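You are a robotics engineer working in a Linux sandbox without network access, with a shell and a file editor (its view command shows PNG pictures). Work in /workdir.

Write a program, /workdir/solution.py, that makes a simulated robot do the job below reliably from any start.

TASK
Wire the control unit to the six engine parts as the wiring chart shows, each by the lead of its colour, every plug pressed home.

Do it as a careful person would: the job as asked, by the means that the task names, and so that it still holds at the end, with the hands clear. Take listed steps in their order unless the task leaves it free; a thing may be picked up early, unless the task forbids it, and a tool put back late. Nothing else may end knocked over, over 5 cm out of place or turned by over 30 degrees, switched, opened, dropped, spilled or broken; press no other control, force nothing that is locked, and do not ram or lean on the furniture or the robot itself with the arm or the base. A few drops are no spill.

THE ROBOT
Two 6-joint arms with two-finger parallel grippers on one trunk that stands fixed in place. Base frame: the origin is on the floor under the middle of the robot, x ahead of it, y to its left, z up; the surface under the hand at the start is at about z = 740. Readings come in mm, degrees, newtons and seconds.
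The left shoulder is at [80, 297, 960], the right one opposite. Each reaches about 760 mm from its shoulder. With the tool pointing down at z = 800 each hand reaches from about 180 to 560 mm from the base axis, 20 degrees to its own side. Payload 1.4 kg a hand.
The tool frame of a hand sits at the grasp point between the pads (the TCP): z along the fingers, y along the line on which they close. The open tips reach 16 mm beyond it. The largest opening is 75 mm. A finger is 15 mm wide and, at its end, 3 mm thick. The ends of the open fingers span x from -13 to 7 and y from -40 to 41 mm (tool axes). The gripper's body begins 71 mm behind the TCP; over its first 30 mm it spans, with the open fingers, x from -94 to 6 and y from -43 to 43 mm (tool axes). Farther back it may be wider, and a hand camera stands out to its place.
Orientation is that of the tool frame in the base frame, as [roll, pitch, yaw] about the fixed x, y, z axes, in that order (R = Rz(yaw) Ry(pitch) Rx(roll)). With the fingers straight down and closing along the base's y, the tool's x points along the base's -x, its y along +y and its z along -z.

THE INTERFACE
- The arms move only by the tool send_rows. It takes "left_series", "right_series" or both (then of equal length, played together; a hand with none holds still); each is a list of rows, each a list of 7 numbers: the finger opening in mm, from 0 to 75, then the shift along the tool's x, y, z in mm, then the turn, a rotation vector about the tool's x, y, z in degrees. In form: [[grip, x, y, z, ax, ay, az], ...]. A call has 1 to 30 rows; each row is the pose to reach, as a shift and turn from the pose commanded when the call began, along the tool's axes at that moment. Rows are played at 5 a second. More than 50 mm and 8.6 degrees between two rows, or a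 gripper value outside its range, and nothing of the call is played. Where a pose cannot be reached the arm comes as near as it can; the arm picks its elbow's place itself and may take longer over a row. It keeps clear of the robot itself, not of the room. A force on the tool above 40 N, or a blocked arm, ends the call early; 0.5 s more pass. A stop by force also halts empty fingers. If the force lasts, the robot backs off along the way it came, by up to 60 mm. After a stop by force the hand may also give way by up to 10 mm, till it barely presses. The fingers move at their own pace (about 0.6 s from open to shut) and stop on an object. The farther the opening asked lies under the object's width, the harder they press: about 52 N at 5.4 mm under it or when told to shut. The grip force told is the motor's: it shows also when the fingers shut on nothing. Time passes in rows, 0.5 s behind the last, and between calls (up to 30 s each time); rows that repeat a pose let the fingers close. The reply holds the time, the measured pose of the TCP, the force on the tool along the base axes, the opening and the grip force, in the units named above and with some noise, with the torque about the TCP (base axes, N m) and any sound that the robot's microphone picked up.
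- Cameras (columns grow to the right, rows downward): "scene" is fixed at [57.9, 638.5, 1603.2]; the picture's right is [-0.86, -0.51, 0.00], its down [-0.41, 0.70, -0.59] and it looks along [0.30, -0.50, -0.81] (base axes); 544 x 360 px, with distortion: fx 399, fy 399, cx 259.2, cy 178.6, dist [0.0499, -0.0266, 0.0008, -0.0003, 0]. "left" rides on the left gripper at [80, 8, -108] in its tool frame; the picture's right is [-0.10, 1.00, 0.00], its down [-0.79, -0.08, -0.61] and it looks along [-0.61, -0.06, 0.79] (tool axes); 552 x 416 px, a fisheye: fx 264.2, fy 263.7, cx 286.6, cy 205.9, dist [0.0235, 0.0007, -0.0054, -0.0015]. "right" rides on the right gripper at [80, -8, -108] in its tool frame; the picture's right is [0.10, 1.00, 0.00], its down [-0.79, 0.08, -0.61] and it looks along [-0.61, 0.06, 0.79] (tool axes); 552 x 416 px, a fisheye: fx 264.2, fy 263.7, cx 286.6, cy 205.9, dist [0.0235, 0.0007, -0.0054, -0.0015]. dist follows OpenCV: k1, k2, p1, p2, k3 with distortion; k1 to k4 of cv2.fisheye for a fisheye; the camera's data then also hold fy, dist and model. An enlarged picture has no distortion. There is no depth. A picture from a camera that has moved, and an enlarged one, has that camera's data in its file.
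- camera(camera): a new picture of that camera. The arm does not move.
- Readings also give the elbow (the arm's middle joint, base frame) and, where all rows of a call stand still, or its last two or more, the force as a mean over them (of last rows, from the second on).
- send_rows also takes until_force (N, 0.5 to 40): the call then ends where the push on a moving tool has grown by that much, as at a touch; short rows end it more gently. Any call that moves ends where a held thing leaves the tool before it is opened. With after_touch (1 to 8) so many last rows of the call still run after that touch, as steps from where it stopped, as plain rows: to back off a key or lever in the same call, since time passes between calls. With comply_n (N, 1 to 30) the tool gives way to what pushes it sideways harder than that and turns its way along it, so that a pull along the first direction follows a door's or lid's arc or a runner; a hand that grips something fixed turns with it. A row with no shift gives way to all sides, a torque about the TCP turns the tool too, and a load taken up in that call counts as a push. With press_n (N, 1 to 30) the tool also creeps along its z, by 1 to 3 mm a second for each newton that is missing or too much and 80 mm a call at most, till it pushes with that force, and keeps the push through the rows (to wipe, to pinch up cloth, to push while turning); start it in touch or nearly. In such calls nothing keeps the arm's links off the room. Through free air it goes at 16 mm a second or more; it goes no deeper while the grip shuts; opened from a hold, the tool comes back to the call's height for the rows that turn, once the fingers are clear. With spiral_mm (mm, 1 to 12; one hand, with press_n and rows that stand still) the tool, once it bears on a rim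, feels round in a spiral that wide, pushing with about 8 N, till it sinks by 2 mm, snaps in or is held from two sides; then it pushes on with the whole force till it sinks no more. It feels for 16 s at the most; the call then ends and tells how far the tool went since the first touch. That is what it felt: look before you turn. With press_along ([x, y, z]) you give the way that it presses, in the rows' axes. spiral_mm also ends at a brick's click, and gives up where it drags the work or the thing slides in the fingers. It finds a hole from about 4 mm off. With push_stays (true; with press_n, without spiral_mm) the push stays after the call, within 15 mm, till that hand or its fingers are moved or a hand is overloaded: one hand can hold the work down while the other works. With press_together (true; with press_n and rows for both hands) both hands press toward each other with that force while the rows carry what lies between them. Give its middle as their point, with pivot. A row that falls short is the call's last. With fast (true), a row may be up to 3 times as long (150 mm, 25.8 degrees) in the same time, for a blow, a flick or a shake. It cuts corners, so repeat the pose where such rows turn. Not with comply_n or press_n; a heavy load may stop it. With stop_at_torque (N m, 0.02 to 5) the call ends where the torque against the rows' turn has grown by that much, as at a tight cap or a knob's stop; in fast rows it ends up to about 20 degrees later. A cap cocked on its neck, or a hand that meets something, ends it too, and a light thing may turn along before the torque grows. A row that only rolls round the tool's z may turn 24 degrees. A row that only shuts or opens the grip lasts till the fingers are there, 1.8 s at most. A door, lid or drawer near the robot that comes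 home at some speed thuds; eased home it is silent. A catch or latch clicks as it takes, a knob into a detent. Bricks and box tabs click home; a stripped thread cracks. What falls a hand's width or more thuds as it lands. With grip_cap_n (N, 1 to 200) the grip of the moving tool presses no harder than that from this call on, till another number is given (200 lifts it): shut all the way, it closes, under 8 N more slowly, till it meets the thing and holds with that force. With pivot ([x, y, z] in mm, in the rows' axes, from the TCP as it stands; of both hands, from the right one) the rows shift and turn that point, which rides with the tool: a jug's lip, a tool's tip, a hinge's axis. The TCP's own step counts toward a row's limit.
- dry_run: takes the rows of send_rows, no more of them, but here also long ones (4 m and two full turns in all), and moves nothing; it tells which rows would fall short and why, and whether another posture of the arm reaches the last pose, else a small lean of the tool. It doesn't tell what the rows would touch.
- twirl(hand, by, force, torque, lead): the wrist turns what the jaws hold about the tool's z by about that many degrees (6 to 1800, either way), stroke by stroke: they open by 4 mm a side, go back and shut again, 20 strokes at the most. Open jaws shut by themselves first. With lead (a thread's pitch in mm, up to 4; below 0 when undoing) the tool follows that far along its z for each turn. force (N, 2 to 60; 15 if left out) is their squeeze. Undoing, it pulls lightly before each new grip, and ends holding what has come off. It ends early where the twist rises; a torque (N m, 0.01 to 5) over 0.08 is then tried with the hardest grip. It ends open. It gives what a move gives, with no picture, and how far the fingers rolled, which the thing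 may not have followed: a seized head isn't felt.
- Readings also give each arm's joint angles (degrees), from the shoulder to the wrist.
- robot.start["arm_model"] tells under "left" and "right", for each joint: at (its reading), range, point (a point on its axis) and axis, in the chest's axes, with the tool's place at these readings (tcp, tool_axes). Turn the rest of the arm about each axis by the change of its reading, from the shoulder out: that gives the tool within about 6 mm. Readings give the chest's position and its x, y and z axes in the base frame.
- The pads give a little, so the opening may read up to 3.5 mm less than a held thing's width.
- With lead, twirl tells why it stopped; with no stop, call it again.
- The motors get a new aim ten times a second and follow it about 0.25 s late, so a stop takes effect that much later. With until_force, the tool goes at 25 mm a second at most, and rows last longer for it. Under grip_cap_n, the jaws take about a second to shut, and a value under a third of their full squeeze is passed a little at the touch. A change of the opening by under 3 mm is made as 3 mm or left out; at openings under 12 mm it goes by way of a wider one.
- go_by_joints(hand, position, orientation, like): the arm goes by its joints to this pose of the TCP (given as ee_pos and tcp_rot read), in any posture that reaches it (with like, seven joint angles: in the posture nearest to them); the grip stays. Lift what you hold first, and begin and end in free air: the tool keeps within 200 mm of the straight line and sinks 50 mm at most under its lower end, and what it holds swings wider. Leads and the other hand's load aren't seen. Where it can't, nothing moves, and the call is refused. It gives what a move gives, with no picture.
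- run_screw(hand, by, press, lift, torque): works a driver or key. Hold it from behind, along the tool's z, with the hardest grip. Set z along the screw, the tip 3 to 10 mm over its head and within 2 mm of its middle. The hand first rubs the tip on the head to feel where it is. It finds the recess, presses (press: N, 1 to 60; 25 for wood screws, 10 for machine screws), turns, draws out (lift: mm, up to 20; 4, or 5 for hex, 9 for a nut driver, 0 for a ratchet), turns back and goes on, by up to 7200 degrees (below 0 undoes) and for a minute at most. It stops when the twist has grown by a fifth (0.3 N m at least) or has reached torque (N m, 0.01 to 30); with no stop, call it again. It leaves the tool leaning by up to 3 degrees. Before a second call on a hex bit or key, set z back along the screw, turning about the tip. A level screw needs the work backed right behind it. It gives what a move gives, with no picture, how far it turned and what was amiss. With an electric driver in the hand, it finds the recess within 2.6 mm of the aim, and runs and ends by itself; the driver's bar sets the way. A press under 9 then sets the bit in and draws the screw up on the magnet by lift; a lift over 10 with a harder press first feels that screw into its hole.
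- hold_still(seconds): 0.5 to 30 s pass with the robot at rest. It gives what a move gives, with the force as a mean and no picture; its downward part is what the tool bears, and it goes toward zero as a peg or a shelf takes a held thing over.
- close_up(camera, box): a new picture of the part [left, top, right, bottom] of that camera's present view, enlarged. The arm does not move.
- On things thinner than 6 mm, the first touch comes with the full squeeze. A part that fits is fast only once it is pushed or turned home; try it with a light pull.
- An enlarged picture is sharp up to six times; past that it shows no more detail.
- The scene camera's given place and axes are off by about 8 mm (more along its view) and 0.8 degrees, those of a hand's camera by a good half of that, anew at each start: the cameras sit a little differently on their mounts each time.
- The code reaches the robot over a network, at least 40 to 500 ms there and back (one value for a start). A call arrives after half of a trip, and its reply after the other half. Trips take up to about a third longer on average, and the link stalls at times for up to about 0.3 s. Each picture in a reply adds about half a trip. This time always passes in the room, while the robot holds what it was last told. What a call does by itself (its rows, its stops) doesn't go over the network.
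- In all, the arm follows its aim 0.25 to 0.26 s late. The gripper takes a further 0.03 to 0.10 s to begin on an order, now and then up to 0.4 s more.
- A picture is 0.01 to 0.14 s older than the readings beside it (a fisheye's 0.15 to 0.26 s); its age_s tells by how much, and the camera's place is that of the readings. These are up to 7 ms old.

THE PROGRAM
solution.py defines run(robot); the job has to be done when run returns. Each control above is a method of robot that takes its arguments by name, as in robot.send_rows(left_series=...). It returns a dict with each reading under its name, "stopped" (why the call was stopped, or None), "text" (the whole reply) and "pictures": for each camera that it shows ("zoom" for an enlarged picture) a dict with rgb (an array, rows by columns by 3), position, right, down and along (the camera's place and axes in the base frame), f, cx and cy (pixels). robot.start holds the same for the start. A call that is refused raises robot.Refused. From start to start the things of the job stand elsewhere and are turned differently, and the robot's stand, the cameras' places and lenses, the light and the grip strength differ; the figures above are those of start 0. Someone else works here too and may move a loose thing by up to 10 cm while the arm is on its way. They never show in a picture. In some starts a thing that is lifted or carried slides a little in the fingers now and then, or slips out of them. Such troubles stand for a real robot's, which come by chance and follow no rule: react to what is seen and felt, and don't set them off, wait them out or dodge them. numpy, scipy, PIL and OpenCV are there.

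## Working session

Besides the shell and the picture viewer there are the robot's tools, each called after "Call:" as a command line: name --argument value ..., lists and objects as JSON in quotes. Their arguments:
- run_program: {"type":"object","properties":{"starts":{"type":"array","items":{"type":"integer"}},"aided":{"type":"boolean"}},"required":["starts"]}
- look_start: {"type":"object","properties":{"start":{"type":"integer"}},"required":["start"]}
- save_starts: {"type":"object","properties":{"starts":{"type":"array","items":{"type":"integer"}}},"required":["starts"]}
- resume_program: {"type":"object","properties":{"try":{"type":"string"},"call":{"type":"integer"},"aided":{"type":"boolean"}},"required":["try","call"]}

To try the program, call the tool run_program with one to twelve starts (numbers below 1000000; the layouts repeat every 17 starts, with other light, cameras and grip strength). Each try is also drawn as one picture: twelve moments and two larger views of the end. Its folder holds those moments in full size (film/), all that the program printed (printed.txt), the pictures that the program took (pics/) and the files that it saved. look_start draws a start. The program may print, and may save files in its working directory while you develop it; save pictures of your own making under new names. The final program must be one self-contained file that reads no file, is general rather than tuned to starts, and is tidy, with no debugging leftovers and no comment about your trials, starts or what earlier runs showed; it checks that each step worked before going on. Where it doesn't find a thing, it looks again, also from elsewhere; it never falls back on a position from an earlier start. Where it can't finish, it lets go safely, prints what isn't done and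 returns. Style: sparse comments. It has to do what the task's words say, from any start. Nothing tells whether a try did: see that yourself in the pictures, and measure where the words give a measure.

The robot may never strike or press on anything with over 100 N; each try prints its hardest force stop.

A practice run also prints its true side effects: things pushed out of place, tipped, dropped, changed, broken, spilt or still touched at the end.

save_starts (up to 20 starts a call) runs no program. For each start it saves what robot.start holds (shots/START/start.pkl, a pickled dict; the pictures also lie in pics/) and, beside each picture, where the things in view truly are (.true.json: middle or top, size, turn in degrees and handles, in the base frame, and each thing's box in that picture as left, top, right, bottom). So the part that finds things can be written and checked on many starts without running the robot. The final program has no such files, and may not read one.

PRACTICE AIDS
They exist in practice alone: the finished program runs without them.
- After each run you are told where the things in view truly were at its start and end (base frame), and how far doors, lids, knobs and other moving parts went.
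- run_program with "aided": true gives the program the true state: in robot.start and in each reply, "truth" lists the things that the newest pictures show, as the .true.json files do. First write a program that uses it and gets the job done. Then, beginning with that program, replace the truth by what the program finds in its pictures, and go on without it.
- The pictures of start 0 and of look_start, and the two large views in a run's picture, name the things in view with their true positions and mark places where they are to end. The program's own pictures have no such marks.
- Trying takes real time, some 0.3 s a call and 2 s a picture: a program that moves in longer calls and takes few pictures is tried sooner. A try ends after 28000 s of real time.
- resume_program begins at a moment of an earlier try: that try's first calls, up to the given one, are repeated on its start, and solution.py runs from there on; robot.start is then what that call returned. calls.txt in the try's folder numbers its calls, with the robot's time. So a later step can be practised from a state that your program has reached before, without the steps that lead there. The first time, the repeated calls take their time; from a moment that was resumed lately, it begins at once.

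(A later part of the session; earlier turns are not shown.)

```bash
cd /workdir; cat final.sh; cat build.sh; wc -l src/*; grep -n "def protrusion" -A45 src/k_job*
```

```text
#!/bin/bash
# usage: final.sh [out] -> the sources without their log lines
cd /workdir; out=${1:-solution.py}
cat src/[a-y]_*.py | grep -vE '^\s*(log|log_heard|log_lag|dbg)\(' > $out; python3 -m py_compile $out && wc -l $out && python3 lint.py $out
#!/bin/bash
# usage: build.sh [extra file]  -> dev build
cd /workdir; cat src/[a-y]_*.py $1 src/z_dev.py > solution.py; python3 -m py_compile solution.py && wc -l solution.py
   145 src/a_base.py
   220 src/b_view.py
   102 src/c_bench.py
   144 src/d_plug.py
   272 src/e_arm.py
   115 src/f_room.py
   124 src/g_map.py
    64 src/h_find.py
   202 src/i_plan.py
   289 src/j_lay.py
   697 src/k_job.py
   107 src/z_dev.py
  2481 total
474:    def protrusion(self, name):
475-        """How far the right plug stands out of a socket, seen from aside, or None if it is not seen there."""
476-        plug, colour, gaps = frame(p=(-BODY[0], SOCKETS[name], 0)), COLOURS[name], []
477-        for arm, goal in islice(self.planner.outlooks(name, self.active), 3):
478-            self.travel(arm, goal, 75)
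479-            back = inv(arm.pose @ arm.mount)
480-            view = arm.zoom(apply(back @ self.room.socket(name), X * 10), 55)
481-            T, _, sure = fit_bench(view, back @ self.room.bench, self.room.seated_plugs() + [plug], 6)
482-            score, start = Patch(view, (T @ plug)[:3, 3], colour).match(T @ plug, 12)
483-            fit, share = fit_plug(view, start, colour, [8, 1, 1, .05, .05, .08], prior=T @ plug, seated=True)
484-            gap = (1.45 if name.isdigit() else 1.1) - difference(T @ plug, fit)[0]
485-            log('audit', name, arm.name, sure, score, share, difference(T @ plug, fit) / (1, 1, 1, DEG, DEG, DEG))
486-            if score + share > .7 and share > .35:
487-                gaps.append(gap)
488-                if sure > .5 and share > .5 and gaps == [gap] and gap < SNUG:
489-                    return gap
490-        return np.median(gaps) if gaps else None
491-
492-    def take_seated(self, name, gap):
493-        """Takes hold of a plug that sticks in its socket; returns the arm."""
494-        arm, grasp = self.planner.servers(name)[0]
495-        self.travel(arm, self.room.socket(name, gap) @ inv(grasp.held) @ frame(p=-50 * Z), OPENING)
496-        self.sight(arm, 5)
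497-        goal = self.room.socket(name, gap) @ inv(grasp.held)
498-        for back in (28, 14, 5, 0):
499-            arm.creep(apply(goal, -back * Z) - arm.pose[:3, 3], 4)
500-        arm.set_grip(0)
501-        log('again', arm.width, arm.pose[:3, 3] - goal[:3, 3])
502-        if arm.width < 17:
503-            raise Trouble(f'the fingers missed the plug in socket {name}')
504-        self.plug, self.held = Plug(COLOURS[name], goal[:3, 3]), grasp.held
505-        return arm
506-
507-    def unplug(self, name, gap=0.):
508-        """Pulls a plug out and lays it down, so that its lead can be wired afresh."""
509-        colour = COLOURS[name]
510-        ends = [self.room.socket(end)[:3, 3] for end in CHART[colour] if end != name and end in self.room.seated]
511-        ends += [self.room.on_table(place) for _, place in self.map.blobs(colour)] + [self.room.socket(name)[:3, 3]]
512-        arm, self.other = self.take_seated(name, gap), ends[0]
513-        log('TROUBLE unplug', name)
514-        print(f'Taking the plug out of socket {name} to start its lead afresh.')
515-        if not self.withdraw(arm) or arm.width < 17:
516-            self.let_go(arm)
517-            raise Trouble(f'the plug does not come out of socket {name}')
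518-        arm.heard('pop')
519-        del self.room.seated[name]
```

```bash
cd /workdir; sed -n 1,360p src/k_job.py
```

```text
# ---------------------------------------------------------------- the job

DEPTH = 12.5
SNUG = .7
PUSHES = (22, 28, 34, 38)
ROCKING = np.array([(0, 0, 0), (0, 2.5, 0), (0, -2.5, 0), (0, 0, 0), (0, 0, 2), (0, 0, -2), (0, 0, 0)]) * DEG
HARDEST_PULL = 25.
SEEN_OFF = np.array([2., -.3, -1.2])
STATIONS = (460, 230, 0, -230, -460)
STEPS = 80
PATIENCE = 7


class Job:
    def __init__(self, robot):
        self.arms = left, right = [Arm(robot, name) for name in ('left', 'right')]
        left.partner, right.partner = right, left
        self.calibration = Calibration(self.arms)
        self.room = Room(self.calibration)
        self.planner = Planner(self.room, self.arms)
        self.parked, self.active = set(), right
        self.map = self.staged = self.passed = None
        self.expected, self.laid, self.tried = {}, {}, []
        self.counts, self.layers = Counter(), dict.fromkeys(CHART, 0)
        self.plug = self.held = self.other = None
        self.checked = False

    # ---- getting about and looking

    def travel(self, arm, goal, grip=None):
        if arm.partner not in self.parked:
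            self.park(arm.partner)
        self.parked.discard(arm)
        self.active = arm
        if arm.room(arm.solve(goal)) < 0:
            raise Trouble(f'the {arm.name} arm cannot reach that far')
        arm.follow(self.room.route(arm, goal, max(arm.width, grip or 0), 130), grip, rest=1)
        if not arm.synced and goal[2, 3] > TABLE + 120:
            arm.sync()

    def park(self, arm):
        goal = frame(tool_axes(25 * DEG * arm.side, 12 * DEG), (290, 440 * arm.side, 1010))
        arm.follow(self.room.route(arm, goal, arm.width, 150))
        self.parked.add(arm)

    def sight(self, arm, slack):
        """Adds a sight of the bench to the calibration, if it is seen well."""
        view = arm.look()
        if not self.calibration.count(arm):
            T, information, share = search_bench(view) or (None, None, 0)
        else:
            T = fit_bench(view, inv(view.pose) @ self.room.bench, self.room.seated_plugs(), slack)[0]
            T, information, share = fit_bench(view, T, self.room.seated_plugs(), 4)
        log('sight', share, self.room.bench is not None and T is not None and difference(self.room.bench, view.pose @ T) / (1, 1, 1, DEG, DEG, DEG))
        if share > .45:
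            self.calibration.add(view, T, information)

    def calibrate(self, arm):
        s = arm.side
        for p in ((350, 50 + 100 * s, 945), (320, 50 + 160 * s, 920), (380, 50 + 60 * s, 975), (330, 200 * s, 960)):
            self.travel(arm, frame(tool_axes(0, 38 * DEG), p), 75)
            self.sight(arm, 20)
            if arm not in self.calibration.fingers:
                place, share = fit_fingers(arm.zoom(apply(inv(arm.mount), (0, 0, 5)), 55))
                log('fingers', share, place)
                if share > .5:
                    self.calibration.fingers[arm] = place
            if self.calibration.count(arm) and arm in self.calibration.fingers:
                break
        else:
            raise Trouble(f'the {arm.name} camera has no good view of the bench')
        for p, heading, tilt, slack in (((-180, 200 * s, 150), 0, 42, 20), ((-130, -30 * s, 120), 45, 40, 12),
                                        ((-130, 30 * s, 120), -45, 40, 8), ((-100, 110 * s, 180), 0, 15, 8)):
            p = apply(self.room.bench, p) - Y * (self.room.bench[1, 3] - 150 * s) * .5
            goal = frame(tool_axes(heading * DEG, tilt * DEG), p)
            if arm.room(arm.solve(goal)) > 0:
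                self.travel(arm, goal)
                self.sight(arm, slack)

    def overlook(self, y, slack=0):
        """Takes a camera to where it looks down on the table round this y of the map."""
        x, y, _ = self.room.on_table((-265, np.clip(y, -480, 480)))
        if abs(self.active.pose[1, 3] - y) < slack:
            return self.active
        arm = self.active if y * self.active.side > 40 else self.arms[int(y < 0)]
        for tilt, ahead in ((8, 0), (12, 0), (16, 20), (20, 30), (16, 60), (20, 80), (28, 0)):
            goal = frame(tool_axes(0, tilt * DEG), (x + ahead, y, 985))
            if arm.room(arm.solve(goal)) > 4 * DEG:
                break
        self.travel(arm, goal, 75)
        return arm

    def survey(self, stations=STATIONS):
        self.map = Survey(self.room)
        for y in stations[::self.active.side]:
            self.map.add(self.overlook(y).look())
        return self.map

    def locate(self, colour):
        """The loose plugs of a colour."""
        wanted, plugs = len(self.room.free_sockets(colour)), []
        for stations in [self.expected.get(colour, 0.)], STATIONS:
            for full, place in self.survey(stations).blobs(colour)[:wanted + 2]:
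                plug = Plug(colour, self.room.on_table(place, BODY[2]))
                known = any(norm(plug.place - other.place) < 16 for other in plugs)
                if known or len(plugs) == wanted or full < .55 and plugs:
                    continue
                arm = self.overlook(place[1], 170)
                if plug.look(arm, 14) and all(norm(plug.place - other.place) > 12 for other in plugs):
                    plugs.append(plug)
            if len(plugs) == wanted:
                break
        return plugs

    # ---- leads

    def haul(self, arm, stops, colour, least, stride):
        """Follows a path with a lead in the fingers; one that does not come along freely is put back."""
        path = [q for a, b in zip([arm.q] + stops, stops) for q in arm.steps(a, b, stride)]
        for first in range(0, len(path), 5):
            part = path[first:first + 5]
            arm.follow(part, stride=40)
            lag = norm(arm.pose[:3, 3] - arm.true_pose(part[-1])[:3, 3])
            log_lag(lag, arm)
            if arm.width < least:
                raise Trouble(f'the {colour} lead slipped out of the fingers')
            if lag > 20:
                arm.follow(path[:first + 4][::-1], stride=36)
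                self.let_go(arm)
                raise Trouble(f'the {colour} lead is caught')

    def find_cable(self, arm, colour, pinch):
        """The pinch's pose, moved to where the cable is seen from close by."""
        goal, shape = pinch.pose, pinch.shape
        shifts = np.mgrid[-40:41, -40:41].reshape(2, -1).T
        for _ in range(3):
            self.travel(arm, shifted(goal, Z * 48), PINCH_OPENING)
            near = Survey(self.room)
            near.add(arm.look())
            fits = on_map(cv2.GaussianBlur(near.cables[colour], (0, 0), 1), shape + shifts[:, None]).mean(1)
            crowding = ramp(on_map(near.gaps(set(CHART) - {colour}), shape[2] + shifts), 16, 6)
            best = (fits - norm(shifts) / 100 - .3 * crowding).argmax()
            log('recentre', fits[best], shifts[best], crowding[best])
            goal, shape = shifted(goal, self.room.bench[:3, :2] @ shifts[best]), shape + shifts[best]
            if fits[best] < .4 or self.room.clearance(arm, goal, PINCH_OPENING) < 0:
                break
            if norm(shifts[best]) < 14:
                return goal
        raise Trouble(f'the {colour} lead is no longer there')

    def move_lead(self, move):
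        colour, pinch, path = move.colour, move.pinch, move.path
        arm = pinch.arm
        log('PLAN', 'hop' if move.passing else 'stage' if self.staged == colour else 'park', colour, arm.name, pinch.place, move.plugs)
        self.tried.append(pinch.place)
        goal = self.find_cable(arm, colour, pinch)
        arm.glide(shifted(goal, Z * 30), stride=7)
        for rise in (16, 6, -2.5):
            arm.creep(goal[:3, 3] + Z * rise - arm.pose[:3, 3], 4)
        for _ in range(2):
            if arm.pose[2, 3] - arm.true_pose(arm.aim)[2, 3] > 14 or arm.pose[2, 3] - goal[2, 3] > 1.2:
                break
            arm.creep(-3 * Z)
        arm.set_grip(0)
        log('pinch', arm.width, arm.pose[:3, 3] - goal[:3, 3], arm.force)
        if not 1.2 < arm.width < 3.8:
            raise Trouble(f'the fingers did not get the {colour} cable alone')
        self.expected[colour] = move.plugs[1]
        self.layers[colour] = max(self.layers.values()) + 1
        self.haul(arm, path[:7], colour, .4, 24)
        arm.play([arm.aim] * 4)
        arm.follow(path[7:-1] + levelled(arm, *path[-2:]), stride=16, rest=1)
        self.tried.pop()
        self.passed = colour if move.passing else None
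        self.let_go(arm, PINCH_OPENING)

    def lies_over(self, mover, upper, lower):
        """Whether one lead hides the other at their crossings; in doubt, the one moved last lies on top."""
        votes = []
        for place, *stretches in mover.crossings(upper, lower)[:3]:
            arm = self.overlook(place[1], 60)
            view = arm.zoom(apply(inv(arm.pose @ arm.mount), self.room.on_table(place)), 50)
            votes.append(covered(view, self.room, lower, stretches[1]) - covered(view, self.room, upper, stretches[0]))
            log('over', upper, lower, place, votes[-1])
        return bool(votes) and np.clip(votes, -4, 4).sum() > 1 - 2 * np.sign(self.layers[upper] - self.layers[lower])

    def uppermost(self, mover, colour, below=()):
        """The lead to move first so that this one comes free."""
        for other in mover.loose:
            if other not in (colour, *below) and self.lies_over(mover, other, colour):
                return self.uppermost(mover, other, (colour, *below))
        return colour

    def arrange(self, colour):
        """Makes one move toward this lead's lying on top, ready to be wired, with no other lead in its way."""
        mover = Mover(self.planner, self.survey())
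        if not mover.legs[colour]:
            raise Trouble(f'no loose {colour} plug in sight')
        self.expected[colour] = mover.legs[colour][0][0, 1]
        for other in mover.blockers(colour) * (colour in mover.loose) + [colour]:
            first = self.uppermost(mover, other) if self.counts['cleared', colour, other] < 4 else colour
            if colour != first and self.counts['cleared', colour, first] < 4:
                self.counts['cleared', colour, first] += 1
                move = mover.plan(first, False, first != self.passed and mover.must_cross(first), self.tried)
                if move and (first != other or not mover.idle(move)):
                    return self.move_lead(move)
        self.counts['staged', colour] += 1
        patient = self.counts['staged', colour] < 4
        move = mover.plan(colour, True, patient and colour != self.passed, self.tried)
        if not move:
            self.staged = colour
            self.counts['staged', colour] += 3
            raise Trouble(f'no way to move the {colour} lead')
        self.staged = None if move.passing else colour
        try:
            self.move_lead(move)
        except Trouble:
            self.staged = None if patient else colour
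            raise

    # ---- plugs

    def over(self, arm, plug, grasp, rise, offset=0.):
        """The grasp's pose, raised and shifted along the plug."""
        T = shifted(grasp.tool(plug.pose), Z * rise + unit(plug.pose[:3, 0] * (1, 1, 0)) * offset)
        if self.room.clearance(arm, T, OPENING) < -1:
            raise Trouble(f'no room for the hand at the {plug.colour} plug')
        return T

    def approach(self, arm, plug, grasp):
        """Brings the open fingers over a plug, looking at it twice, and tells whether the grasp still suits it."""
        tool, seemed = partial(self.over, arm, plug, grasp), on_edge(plug.pose)

        def suits(reach):
            if not plug.look(arm, reach):
                raise Trouble(f'the {plug.colour} plug is no longer there')
            return on_edge(plug.pose) == seemed and self.planner.leeway(arm, grasp, plug.pose, -2) > -1

        self.travel(arm, tool(48), OPENING)
        if not suits(14):
            return False
        arm.glide(tool(34), stride=7)
        arm.creep(tool(22)[:3, 3] - arm.pose[:3, 3], 5)
        return suits(6) and norm(difference(arm.pose, tool(22))[3:]) < 15 * DEG

    def straddle(self, arm, plug, grasp, repeats):
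        """Lowers the fingers beside a plug; tells whether they had to come down behind it."""
        tool = partial(self.over, arm, plug, grasp)
        _, offset, rise = plug.landing()
        if repeats:
            offset, rise = (offset, -24, 0, 22)[repeats % 4], 4
        if offset:
            arm.creep(tool(20, offset)[:3, 3] - arm.pose[:3, 3], 5)
        for goal in [tool(rise + 9, offset), tool(rise, offset)] + [tool(rise, offset / 3)] * bool(offset):
            arm.creep(goal[:3, 3] - arm.pose[:3, 3], 4)
        arm.settle(tool(rise)[:3, 3])
        log('down', plug.landing()[0], offset, rise, difference(plug.pose, shifted(plug.pose, arm.pose[:3, 3] - tool(rise)[:3, 3]))[:3], arm.force)
        if tool(rise)[2, 3] - arm.pose[2, 3] < -4:
            raise Trouble(f'the fingers do not get down beside the {plug.colour} plug')
        return offset < 0

    def tip_over(self, arm, plug, roll):
        """Tips a plug that lies on edge into the jaws and, holding it lightly, lays it flat."""
        goal, stroke, heading = self.over(arm, plug, roll, 0)[:3, 3], roll.stroke(plug.pose), heading_of(plug.pose)
        arm.set_grip(roll.WIDTH)
        for rise in (12, 7, 3, 0):
            arm.creep(goal + Z * rise - arm.pose[:3, 3])
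            log('tip', about(2, -heading) @ (arm.pose[:3, 3] - goal), arm.force, arm.width)
        dbg(arm)
        start = frame(arm.pose[:3, :3], goal)
        for share in (0, .33, .67, 1):
            q = arm.solve(shifted(start, stroke * share))
            arm.follow([arm.leaning(q, roll.tip, -5 * Z)], stride=4)
            log('tip', about(2, -heading) @ (arm.pose[:3, 3] - goal), arm.force, arm.width)
            dbg(arm)
        arm.set_grip(0, 3)
        log('light', arm.width)
        if arm.width < 18:
            raise Trouble(f'the {plug.colour} plug did not tip over')
        plug.pose = lying((arm.pose @ roll.held)[:3, 3], heading)
        arm.glide(shifted(arm.pose, Z * 5))
        arm.glide(self.over(arm, plug, roll.upright, 9), stride=12)
        plug.pose = lying((arm.pose @ roll.held)[:3, 3], heading)
        arm.settle(roll.upright.tool(plug.pose)[:3, 3] - Z)
        log('flat', arm.width, arm.pose[:3, 3] - roll.upright.tool(plug.pose)[:3, 3], arm.force)
        plug.pose = lying((arm.pose @ roll.held)[:3, 3], heading)
        dbg(arm)

    def pick(self, arm, plug, grasp, repeats):
        """Lifts the plug under the fingers and tells whether it is held; one under a cable is only drawn out."""
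        behind = False
        if grasp in ROLLS:
            self.tip_over(arm, plug, grasp)
        else:
            behind = self.straddle(arm, plug, grasp, repeats)
        held = inv(arm.pose) @ plug.pose
        arm.set_grip(0)
        log('grip', arm.width)
        if not (17.5 < arm.width < 20.3 or 11.5 < arm.width < 14.5):
            raise Trouble(f'the {plug.colour} plug is not held squarely')
        way = self.planner.way_out(arm, plug.pose)
        if way is not None and self.counts['drawn', plug.colour] < 3:
            log('TROUBLE draw', way)
            self.counts['drawn', plug.colour] += 1
            arm.creep(way, 5)
            self.let_go(arm)
            return False
        along = unit(held[:3, 0] * (1, 0, 1))
        across = np.c_[along, Y, np.cross(along, Y)] @ about(0, np.pi / 2 * (arm.width < 16))
        self.plug, self.held = plug, frame(across, held[:3, 3] * (1, 0, 1))
        nose = apply(inv(self.room.bench), apply(plug.pose, X * NOSE_TIP))[0]
        back = -plug.pose[:3, 0] * 26 * (plug.covered() or behind) - X * max(nose + 42, 0)
        if norm(back):
            arm.creep(back * (1, 1, 0) + Z * 7, 7)
        arm.creep(Z * 45, 9)
        self.check_held(arm, arm.zoom(apply(inv(arm.mount), self.held[:3, 3]), 40))
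        return True

    def check_held(self, arm, view):
        """Measures how the plug sits between the fingers."""
        T = inv(arm.mount) @ self.held
        spread = [8, .7, 8, .02, .1, .02] if arm.width > 16 else [8, 8, .7, .02, .02, .1]
        score, start = match_held(view, T, self.plug.colour)
        fits = [fit_plug(view, pose, self.plug.colour, spread, 2, frame(pose[:3, :3], T[:3, 3])) for pose in (T, start)]
        fit, share = fits[int(fits[1][1] > fits[0][1] + .03)]
        log('held', score, fits[0][1], fits[1][1], difference(T, fit) / (1, 1, 1, DEG, DEG, DEG), arm.width)
        if arm.width < 10 or score + share < .5 or share < .33:
            raise Trouble(f'the {self.plug.colour} plug does not sit in the fingers')
        self.held = arm.mount @ fit

    def carry(self, arm, goal):
        self.haul(arm, self.room.route(arm, goal, OPENING, 100), self.plug.colour, 10, 22)

    def lay_down(self, arm):
        colour, earlier = self.plug.colour, self.laid.setdefault(self.plug.colour, [])
        gaps = self.map.gaps(set(CHART) - {colour})
        goal = self.planner.resting_place(arm, self.plug, self.held, self.other, gaps, earlier)
        earlier.append(self.room.mapped((goal @ self.held)[:3, 3]))
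        log('lay', earlier[-1], np.array(attitude(goal @ self.held)) / DEG, arm.width)
        self.carry(arm, shifted(goal, Z * 30))
        for rise in (12, 1.5):
            arm.creep(goal[:3, 3] + Z * rise - arm.pose[:3, 3], 5)
        self.expected[colour] = earlier[-1][1]
        self.let_go(arm)

    def let_go(self, arm, grip=OPENING - 3):
        self.plug = None
        arm.set_grip(grip)
        arm.creep(Z * 45 - X * 10, 8)

    def measure(self, arm, name, socket):
        """Measures the socket's place and the plug's seat in the fingers in one enlarged picture."""
        camera, mouth = arm.pose @ arm.mount, frame(p=Y * SOCKETS[name])
        view = arm.zoom((apply(inv(camera) @ socket, Z * 4) + apply(inv(arm.mount), self.held[:3, 3])) / 2, 44)
        self.check_held(arm, view)
        bench = socket @ inv(mouth)
        plugs = self.room.seated_plugs() + [inv(bench) @ arm.pose @ self.held]
        T, _, share = fit_bench(view, inv(camera) @ bench, plugs, 3)
        log('bench', share, difference(socket, camera @ T @ mouth) / (1, 1, 1, DEG, DEG, DEG))
        if share > .4:
```

```bash
cd /workdir; sed -n 360,700p src/k_job.py
```

```text
        if share > .4:
            socket = frame(socket[:3, :3], (camera @ T @ mouth)[:3, 3])
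        log('nose', self.nose(arm, socket), difference(socket, arm.pose @ self.held)[3:] / DEG, arm.force)
        return socket

    def nose(self, arm, socket):
        """How far the nose is into the socket, to its left and above its middle."""
        return apply(inv(socket) @ arm.pose @ self.held, X * NOSE_TIP) - SEEN_OFF

    def press(self, arm, start, depths, forces, turns=repeat((0, 0, 0))):
        """Presses along the socket, one row for each depth beyond the start, its force and its turn about the nose."""
        way, nose = self.room.bench[:3, 0], self.held @ frame(p=NOSE)
        aims = [arm.leaning(arm.inverse(shifted(start @ nose @ frame(turn(v)) @ inv(nose), way * depth)),
                            nose[:3, 3], way * force) for depth, force, v in zip(depths, forces, turns)]
        with suppress(Trouble):
            arm.play(aims)
        log('press', max(forces), arm.pose[:3, 3], arm.force, 'snap' in arm.sounds and 'snap', not arm.synced and 'press stop')

    def withdraw(self, arm):
        """Draws the held plug straight back, pulling only as hard as it must, and tells whether it came."""
        before, start, force = arm.pose, arm.forward(arm.q), 0.
        depth = apply(inv(self.room.bench) @ before @ self.held, X * NOSE_TIP)[0]
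        while norm(arm.pose[:3, 3] - before[:3, 3]) < depth + 4:
            if force >= HARDEST_PULL:
                self.press(arm, start, [0] * 5, np.linspace(-force, 0, 5))
                return False
            self.press(arm, start, [-depth - 7] * 4, -np.linspace(force, force + 2.5, 4))
            force += 2.5
        if depth > -45:
            arm.glide(shifted(before, -self.room.bench[:3, 0] * (depth + 50)), stride=7)
        return True

    def entered(self, arm, socket):
        depth, side, up = self.nose(arm, socket)
        return depth > 0 and abs(side) < (2.2 if depth > 2.4 else 1.2) and abs(up) < 1.6

    def insert(self, arm, name):
        socket = self.room.bench @ frame(p=Y * SOCKETS[name])
        # The approach slants where the first joint would otherwise stand still, within its play.
        azimuth = arm.solve(self.room.socket(name) @ inv(self.held))[0]
        slant = np.copysign(max(.4 - abs(azimuth), 0), azimuth)

        def target(gap):
            return np.array([-gap, slant * max(gap - 3, 0), -.2])

        def tool(gap):
            return socket @ frame(p=target(gap) - X * NOSE_TIP) @ inv(self.held)

        def advance(gap, gain=1.):
            arm.creep(socket[:3, :3] @ ((target(gap) - self.nose(arm, socket)) * (1, gain, gain)))

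        self.carry(arm, tool(64))
        self.sight(arm, 5)
        socket = self.measure(arm, name, self.room.bench @ frame(p=Y * SOCKETS[name]))
        for tries in range(1, 5):
            if not self.planner.serves(arm, name, self.held, 2):
                break
            arm.glide(tool(48), stride=4)
            advance(35)
            for gap, gain in ((23, 1), (12, .9), (3.5, .8)):
                socket = self.measure(arm, name, socket)
                if abs(difference(socket, arm.pose @ self.held)[3]) > 1.3 * DEG:
                    arm.glide(tool(gap + 9), stride=4)
                    socket = self.measure(arm, name, socket)
                advance(gap, gain)
            socket = self.measure(arm, name, socket)
            if np.abs(self.nose(arm, socket)[1:]).max() < 3:
                advance(-1.5, .8)
                log('touch', self.nose(arm, socket))
                socket, start = self.feel_in(arm, name, socket)
                if not self.entered(arm, socket):
                    self.press(arm, start, (1, 0, 0), (3, 1, 0))
                elif self.press_home(arm, name, socket, start, PUSHES[:tries]):
                    self.room.seated[name] = self.plug.colour
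                    return self.let_go(arm)
                elif self.nose(arm, socket)[0] > 6:
                    self.let_go(arm)
                    return self.audit([name])
            if not self.withdraw(arm):
                self.let_go(arm)
                return self.audit([name])
            arm.glide(tool(64))
        raise Trouble(f'the {self.plug.colour} plug does not go into socket {name}')

    def feel_in(self, arm, name, socket):
        """Presses lightly, and slides a nose that bears on the rim toward the opening."""
        start = arm.forward(arm.aim)
        self.press(arm, start, np.linspace(0, 2, 6), (1, 2, 3, 4, 5, 5))
        socket = self.measure(arm, name, socket)
        for _ in range(3):
            miss = self.nose(arm, socket) * (0, 1, 1)
            if self.entered(arm, socket) or norm(miss) > 5:
                break
            start = shifted(start, -socket[:3, :3] @ miss)
            self.press(arm, start, (1, 0, 0, 1, 2, 2), (2, 0, 0, 3, 5, 5))
            socket = self.measure(arm, name, socket)
        return socket, start

    def press_home(self, arm, name, socket, start, pushes):
        """Presses harder and harder until the plug snaps in, and tells whether it did."""
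        arm.heard('snap')
        for top in pushes:
            way = np.clip(DEPTH - self.nose(arm, socket)[0], 3, 9)
            rising, falling = np.linspace(6, top, 7), np.linspace(top, 0, 7)[1:]
            self.press(arm, start, np.r_[np.linspace(2, way, 7), [way] * 9], np.r_[rising, top, top, falling, 0])
            if arm.heard('snap'):
                return True
            socket, start = self.measure(arm, name, socket), arm.forward(arm.q)
            if not self.entered(arm, socket):
                break
        return False

    # ---- checking

    def protrusion(self, name):
        """How far the right plug stands out of a socket, seen from aside, or None if it is not seen there."""
        plug, colour, gaps = frame(p=(-BODY[0], SOCKETS[name], 0)), COLOURS[name], []
        for arm, goal in islice(self.planner.outlooks(name, self.active), 3):
            self.travel(arm, goal, 75)
            back = inv(arm.pose @ arm.mount)
            view = arm.zoom(apply(back @ self.room.socket(name), X * 10), 55)
            T, _, sure = fit_bench(view, back @ self.room.bench, self.room.seated_plugs() + [plug], 6)
            score, start = Patch(view, (T @ plug)[:3, 3], colour).match(T @ plug, 12)
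            fit, share = fit_plug(view, start, colour, [8, 1, 1, .05, .05, .08], prior=T @ plug, seated=True)
            gap = (1.45 if name.isdigit() else 1.1) - difference(T @ plug, fit)[0]
            log('audit', name, arm.name, sure, score, share, difference(T @ plug, fit) / (1, 1, 1, DEG, DEG, DEG))
            if score + share > .7 and share > .35:
                gaps.append(gap)
                if sure > .5 and share > .5 and gaps == [gap] and gap < SNUG:
                    return gap
        return np.median(gaps) if gaps else None

    def take_seated(self, name, gap):
        """Takes hold of a plug that sticks in its socket; returns the arm."""
        arm, grasp = self.planner.servers(name)[0]
        self.travel(arm, self.room.socket(name, gap) @ inv(grasp.held) @ frame(p=-50 * Z), OPENING)
        self.sight(arm, 5)
        goal = self.room.socket(name, gap) @ inv(grasp.held)
        for back in (28, 14, 5, 0):
            arm.creep(apply(goal, -back * Z) - arm.pose[:3, 3], 4)
        arm.set_grip(0)
        log('again', arm.width, arm.pose[:3, 3] - goal[:3, 3])
        if arm.width < 17:
            raise Trouble(f'the fingers missed the plug in socket {name}')
        self.plug, self.held = Plug(COLOURS[name], goal[:3, 3]), grasp.held
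        return arm

    def unplug(self, name, gap=0.):
        """Pulls a plug out and lays it down, so that its lead can be wired afresh."""
        colour = COLOURS[name]
        ends = [self.room.socket(end)[:3, 3] for end in CHART[colour] if end != name and end in self.room.seated]
        ends += [self.room.on_table(place) for _, place in self.map.blobs(colour)] + [self.room.socket(name)[:3, 3]]
        arm, self.other = self.take_seated(name, gap), ends[0]
        log('TROUBLE unplug', name)
        print(f'Taking the plug out of socket {name} to start its lead afresh.')
        if not self.withdraw(arm) or arm.width < 17:
            self.let_go(arm)
            raise Trouble(f'the plug does not come out of socket {name}')
        arm.heard('pop')
        del self.room.seated[name]
        self.staged, self.counts['staged', colour] = None, 0
        self.check_held(arm, arm.zoom(apply(inv(arm.mount), self.held[:3, 3]), 40))
        self.lay_down(arm)

    def press_again(self, name, gap, push):
        """Squares a plug in its socket and rocks it under the push, since a cocked one jams."""
        arm = self.take_seated(name, gap)
        try:
            socket = self.measure(arm, name, self.room.bench @ frame(p=Y * SOCKETS[name]))
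            square = np.clip(difference(arm.pose @ self.held, socket)[3:], -6 * DEG, 6 * DEG)
            rocks = square + np.vstack([np.linspace(a, b, 3)[1:] for a, b in zip(ROCKING, ROCKING[1:])])
            turns = np.r_[np.linspace(0 * square, square, 4), [square] * 5, rocks, [square] * 7]
            forces = np.interp(np.arange(len(turns)), (0, 3, 8, 9 + len(rocks), len(turns) - 2), (1, 6, push, push, 0))
            depths = np.minimum(np.arange(len(forces)) / 2, max(gap + 1, 3))
            self.press(arm, arm.forward(arm.q), depths, forces, turns)
        finally:
            self.let_go(arm)

    def is_home(self, name, gap):
        """Whether a plug counts as home; one that has been pressed again and again is allowed a little more."""
        return gap is not None and gap < np.interp(self.counts['again', name], (0, 1, 3, 6), (SNUG, .9, 1, 2))

    def mend(self, name, gap):
        """Presses a plug that stands out of its socket home, or else takes it out."""
        for push in PUSHES[:3]:
            if gap is None:
                break
            log('TROUBLE audit', name, gap)
            print(f'Pressing the plug in socket {name} again.')
            self.room.seated[name] = COLOURS[name]
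            self.counts['again', name] += 1
            self.attempt(self.press_again, name, max(gap, 0), push)
            gap = self.protrusion(name)
            if self.is_home(name, gap):
                return
        if gap is not None:
            self.attempt(self.unplug, name, gap)
        log('TROUBLE audit: not home', name, gap)
        print(f'No plug is home in socket {name}.')
        self.room.seated.pop(name, None)

    def audit(self, names):
        """Looks whether plugs are home in these sockets. Mending one may loosen another, so it calls for a new look."""
        for name in names:
            gap = self.protrusion(name)
            if name not in self.room.seated or not self.is_home(name, gap):
                self.checked = False
                self.mend(name, gap)

    # ---- the whole

    def choose(self, plugs):
        """The cheapest way to take one of a lead's loose plugs."""
        options = [(np.inf, *[None] * 6)]
        for plug in plugs:
            other = next((other for other in plugs if other is not plug), None)
            repeats = sum(norm(place - self.room.mapped(plug.place)) < 15 for place in self.tried)
            options += [(cost + 3 * repeats, plug, other, repeats, *way)
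                        for cost, *way in self.planner.options(plug, other)]
        return min(options, key=lambda option: option[0])

    def advance(self, colour):
        """Takes the next step toward wiring a lead."""
        seated = [name for name in CHART[colour] if name in self.room.seated]
        self.counts['half', colour] = (self.counts['half', colour] + 1) * len(seated)
        if self.counts['half', colour] > PATIENCE:
            self.counts['half', colour] = 0
            return self.unplug(seated[0])
        if not seated and self.staged != colour:
            return self.arrange(colour)
        plugs = self.locate(colour)
        if len(plugs) < len(self.room.free_sockets(colour)) and self.counts['pressed', colour]:
            self.counts['pressed', colour] = 0
            return self.audit(CHART[colour])
        for _ in range(4):
            cost, plug, other, repeats, arm, grasp, name = self.choose(plugs)
            log('best', cost, name)
            if cost > 9 and (plug is None or self.counts['staged', colour] < 3 + self.counts['failed', colour] / 2):
                self.staged = None
                return self.arrange(colour)
            log('PLAN', colour, self.room.mapped(plug.place), heading_of(plug.pose) / DEG, arm.name, (round(grasp.tilt / DEG), 'roll' if grasp in ROLLS else grasp.reverse, round(grasp.lean / DEG)), name, cost)
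            self.tried.append(self.room.mapped(plug.place))
            if self.approach(arm, plug, grasp):
                break
            self.tried.pop()
        else:
            raise Trouble(f'the {colour} plug is not seen clearly')
        self.other = self.room.socket(seated[0])[:3, 3] if seated else (other or plug).place
        lifted = self.pick(arm, plug, grasp, repeats)
        self.tried.pop()
        if not lifted:
            return
        if name is None or arm.width < 16 or not self.planner.serves(arm, name, self.held, 2):
            return self.lay_down(arm)
        self.counts['pressed', colour] += 1
        self.insert(arm, name)
        log('SEATED', name)
        self.expected[colour] = self.room.mapped(self.other)[1]
        self.counts['half', colour] = 0
        self.tried.clear()
        self.laid.clear()

    def recover(self):
        """Lays down what the hand holds and lifts it clear."""
        arm = self.active
        if self.plug is not None and arm.width > 10:
            with suppress(Trouble):
                if self.withdraw(arm):
                    return self.lay_down(arm)
        if arm.grip < 10 and arm.width > .4 and arm.pose[2, 3] > TABLE + 35:
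            place = np.clip(self.room.mapped(arm.pose[:3, 3]), (-230, -540), (-110, 540))
            path = dangling(self.room, arm, [(self.room.on_table(place, 25), heading_of(arm.pose) + np.pi)])
            if path:
                arm.follow(path, stride=15)
        if arm.grip < 10 or arm.pose[2, 3] < TABLE + 90:
            self.let_go(arm)

    def attempt(self, step, *arguments):
        """Takes a step and tells whether it worked; if not, the hand is freed for another try."""
        try:
            step(*arguments)
            return True
        except Trouble as trouble:
            log('TROUBLE', trouble)
            print(f'Trying again: {trouble}.')
        for _ in range(2):
            try:
                self.recover()
                break
            except Trouble as trouble:
                log('TROUBLE in recover', trouble)
                print(f'While freeing the hand: {trouble}.')
                self.plug = None
        return False

    def prepare(self):
        for arm in self.arms[::-1]:
            if not any(self.attempt(self.calibrate, arm) for _ in range(3)):
                raise Trouble(f'the {arm.name} camera does not make out the bench')
        log('BENCH', self.room.bench[:3, 3])

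    def disturbed(self):
        """Whether a plug may have come out or fallen since the last time of asking."""
        sounds = [sound for arm in self.arms for sound in ('pop', 'thud') if arm.heard(sound)]
        for sound in sounds:
            print(f'Heard a {sound}; checking the plugs.')
        return bool(sounds)

    def wire(self):
        for _ in range(STEPS):
            left = [colour for colour in ORDER if self.room.free_sockets(colour)]
            if self.disturbed() or not (left or self.checked):
                self.checked = not left
                if not self.attempt(self.audit, sorted(self.room.seated, key=SOCKETS.get)):
                    self.checked = False
            elif not left:
                return
            else:
                colour = min(left, key=lambda colour: self.counts['steps', colour] // 20)
                self.counts['steps', colour] += 1
                self.counts['failed', colour] += not self.attempt(self.advance, colour)

    def finish(self):
        for arm in self.arms:
            if not any(self.attempt(self.park, arm) for _ in range(3)):
                print(f'The {arm.name} hand is not drawn back.')
        missing = [f'{COLOURS[name]} plug in socket {name}' for name in SOCKETS if name not in self.room.seated]
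        print('Not done: ' + ', '.join(missing) + '.' if missing else 'All twelve plugs are home.')


def run(robot):
    job = Job(robot)
    try:
        job.prepare()
        job.wire()
    except Trouble as trouble:
        print(f'Giving up: {trouble}.')
    job.finish()
```

```bash
cd /workdir; grep -E "PLAN|TROUBLE|SEATED|heard" runs/049_start229/out.txt | cut -c1-150 | awk '{n=substr($1,2)+0; if(n>=850)print}' | head -130
```

```text
[854] PLAN orange [-117.44 -355.47] 102.08 right (31 False 0) THROTTLE -0.11
[894] SEATED THROTTLE
[897] PLAN orange [ -96.03 -243.46] 44.4 right (31 False 0) 5 8.98
[907] TROUBLE draw [-47.63  27.5    5.  ]
[913] PLAN orange [-109.01 -220.79] 61.49 right (23 False 0) 5 7.21
[946] SEATED 5
[955] TROUBLE audit: not home COIL None
[1004] TROUBLE audit: not home COIL None
[1035] PLAN stage white left [-155.61  -98.73] [ -94.24 -250.35]
[1063] TROUBLE audit: not home 6 None
[1084] PLAN white [ -55.8  -233.98] -24.96 left (31 False 0) 6 4.59
[1090] PLAN white [ -58.69 -237.14] -32.04 right (23 False 0) 6 6.05
[1122] SEATED 6
[1125] PLAN white [-146.99 -301.43] -116.28 left (31 False 0) COIL 3.04
[1128] TROUBLE the white plug is no longer there
[1145] PLAN stage white right [-109.91 -221.22] [-234.76 -251.29]
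[1181] PLAN stage white right [-197.16 -251.42] [-237.5  -248.71]
[1228] PLAN stage white right [-197.16 -255.42] [-237.5  -248.71]
[1261] PLAN stage white right [-193.38 -264.26] [-235.   -253.04]
[1282] PLAN white [-256.78 -258.99] 152.08 right (23 False 10) COIL 3.86
[1289] TROUBLE the right arm stopped short: out of reach
[1296] PLAN white [-257.09 -258.61] 151.92 right (23 False 10) COIL 6.86
[1307] TROUBLE the right arm stopped short: out of reach
[1309] TROUBLE in recover the right arm stopped short: out of reach
[1320] TROUBLE unplug 6
[1347] TROUBLE no way to move the white lead
[1365] PLAN white [ -82.13 -240.21] -34.95 right (23 False 0) 6 7.62
[1395] SEATED 6
[1409] PLAN stage white right [-182.22 -204.74] [-242.5  -229.07]
[1445] PLAN stage white right [-185.06 -271.51] [-230.65 -249.52]
[1465] PLAN white [-258.04 -256.99] 142.8 right (31 False 0) COIL 1.65
[1472] TROUBLE the right arm stopped short: out of reach
[1479] PLAN white [-257.9  -256.87] 142.6 right (31 False 0) COIL 4.6
[1490] TROUBLE the right arm stopped short: out of reach
[1497] PLAN white [-258.2  -256.56] 142.75 right (31 False 0) COIL 7.55
[1504] TROUBLE the right arm stopped short: out of reach
[1522] PLAN stage white right [-179.54 -295.84] [-234.76 -251.29]
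[1554] PLAN stage white right [-188.72 -260.76] [-230.65 -249.52]
[1580] TROUBLE unplug 6
[1606] TROUBLE no way to move the white lead
[1610] PLAN white [ -80.12 -240.97] -40.62 right (31 False 0) 6 8.25
[1641] SEATED 6
[1655] PLAN stage white right [-193.3  -253.48] [-228.94 -254.22]
[1676] PLAN white [-260.77 -262.01] 140.59 right (31 False 10) COIL 2.02
[1688] TROUBLE the right arm stopped short: out of reach
[1695] PLAN white [-261.01 -261.44] 140.42 right (31 False 10) COIL 4.93
[1707] TROUBLE the right arm stopped short: out of reach
[1713] PLAN white [-261.38 -262.11] 140.42 right (31 False 10) COIL 7.98
[1721] TROUBLE the right arm stopped short: out of reach
[1738] PLAN stage white right [-182.52 -302.1 ] [-234.76 -251.29]
[1770] PLAN stage white right [-194.52 -243.27] [-228.94 -254.22]
[1803] PLAN stage white right [-179.81 -302.82] [-234.76 -251.29]
[1829] TROUBLE unplug 6
[1856] TROUBLE no way to move the white lead
[1871] TROUBLE no way to move the white lead
[1887] TROUBLE no way to move the white lead
[1892] PLAN white [ -81.61 -237.7 ] -31.34 right (31 False 0) COIL 9.61
[1923] SEATED COIL
[1937] PLAN stage white right [-195.37 -297.61] [ -95.13 -440.93]
[1962] PLAN white [-169.99 -363.73] 108.15 right (31 False 0) 6 4.34
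[1975] TROUBLE the white plug is not held squarely
[1980] PLAN white [-171.03 -365.93] 100.01 right (31 False 0) 6 5.69
[1993] TROUBLE the white plug is not held squarely
[1998] PLAN white [-172.55 -337.99] 93.78 right (31 False 10) 6 6.9
[2034] SEATED 6
[2048] TROUBLE audit 6 0.99
[2069] TROUBLE audit 5 1.42
```

```bash
cd /workdir; python3 maps.py 049_start229 850 2124 && python3 -c "
from PIL import Image; print(Image.open('v/m.png').size)"
```

```text
(1536, 4028)
```

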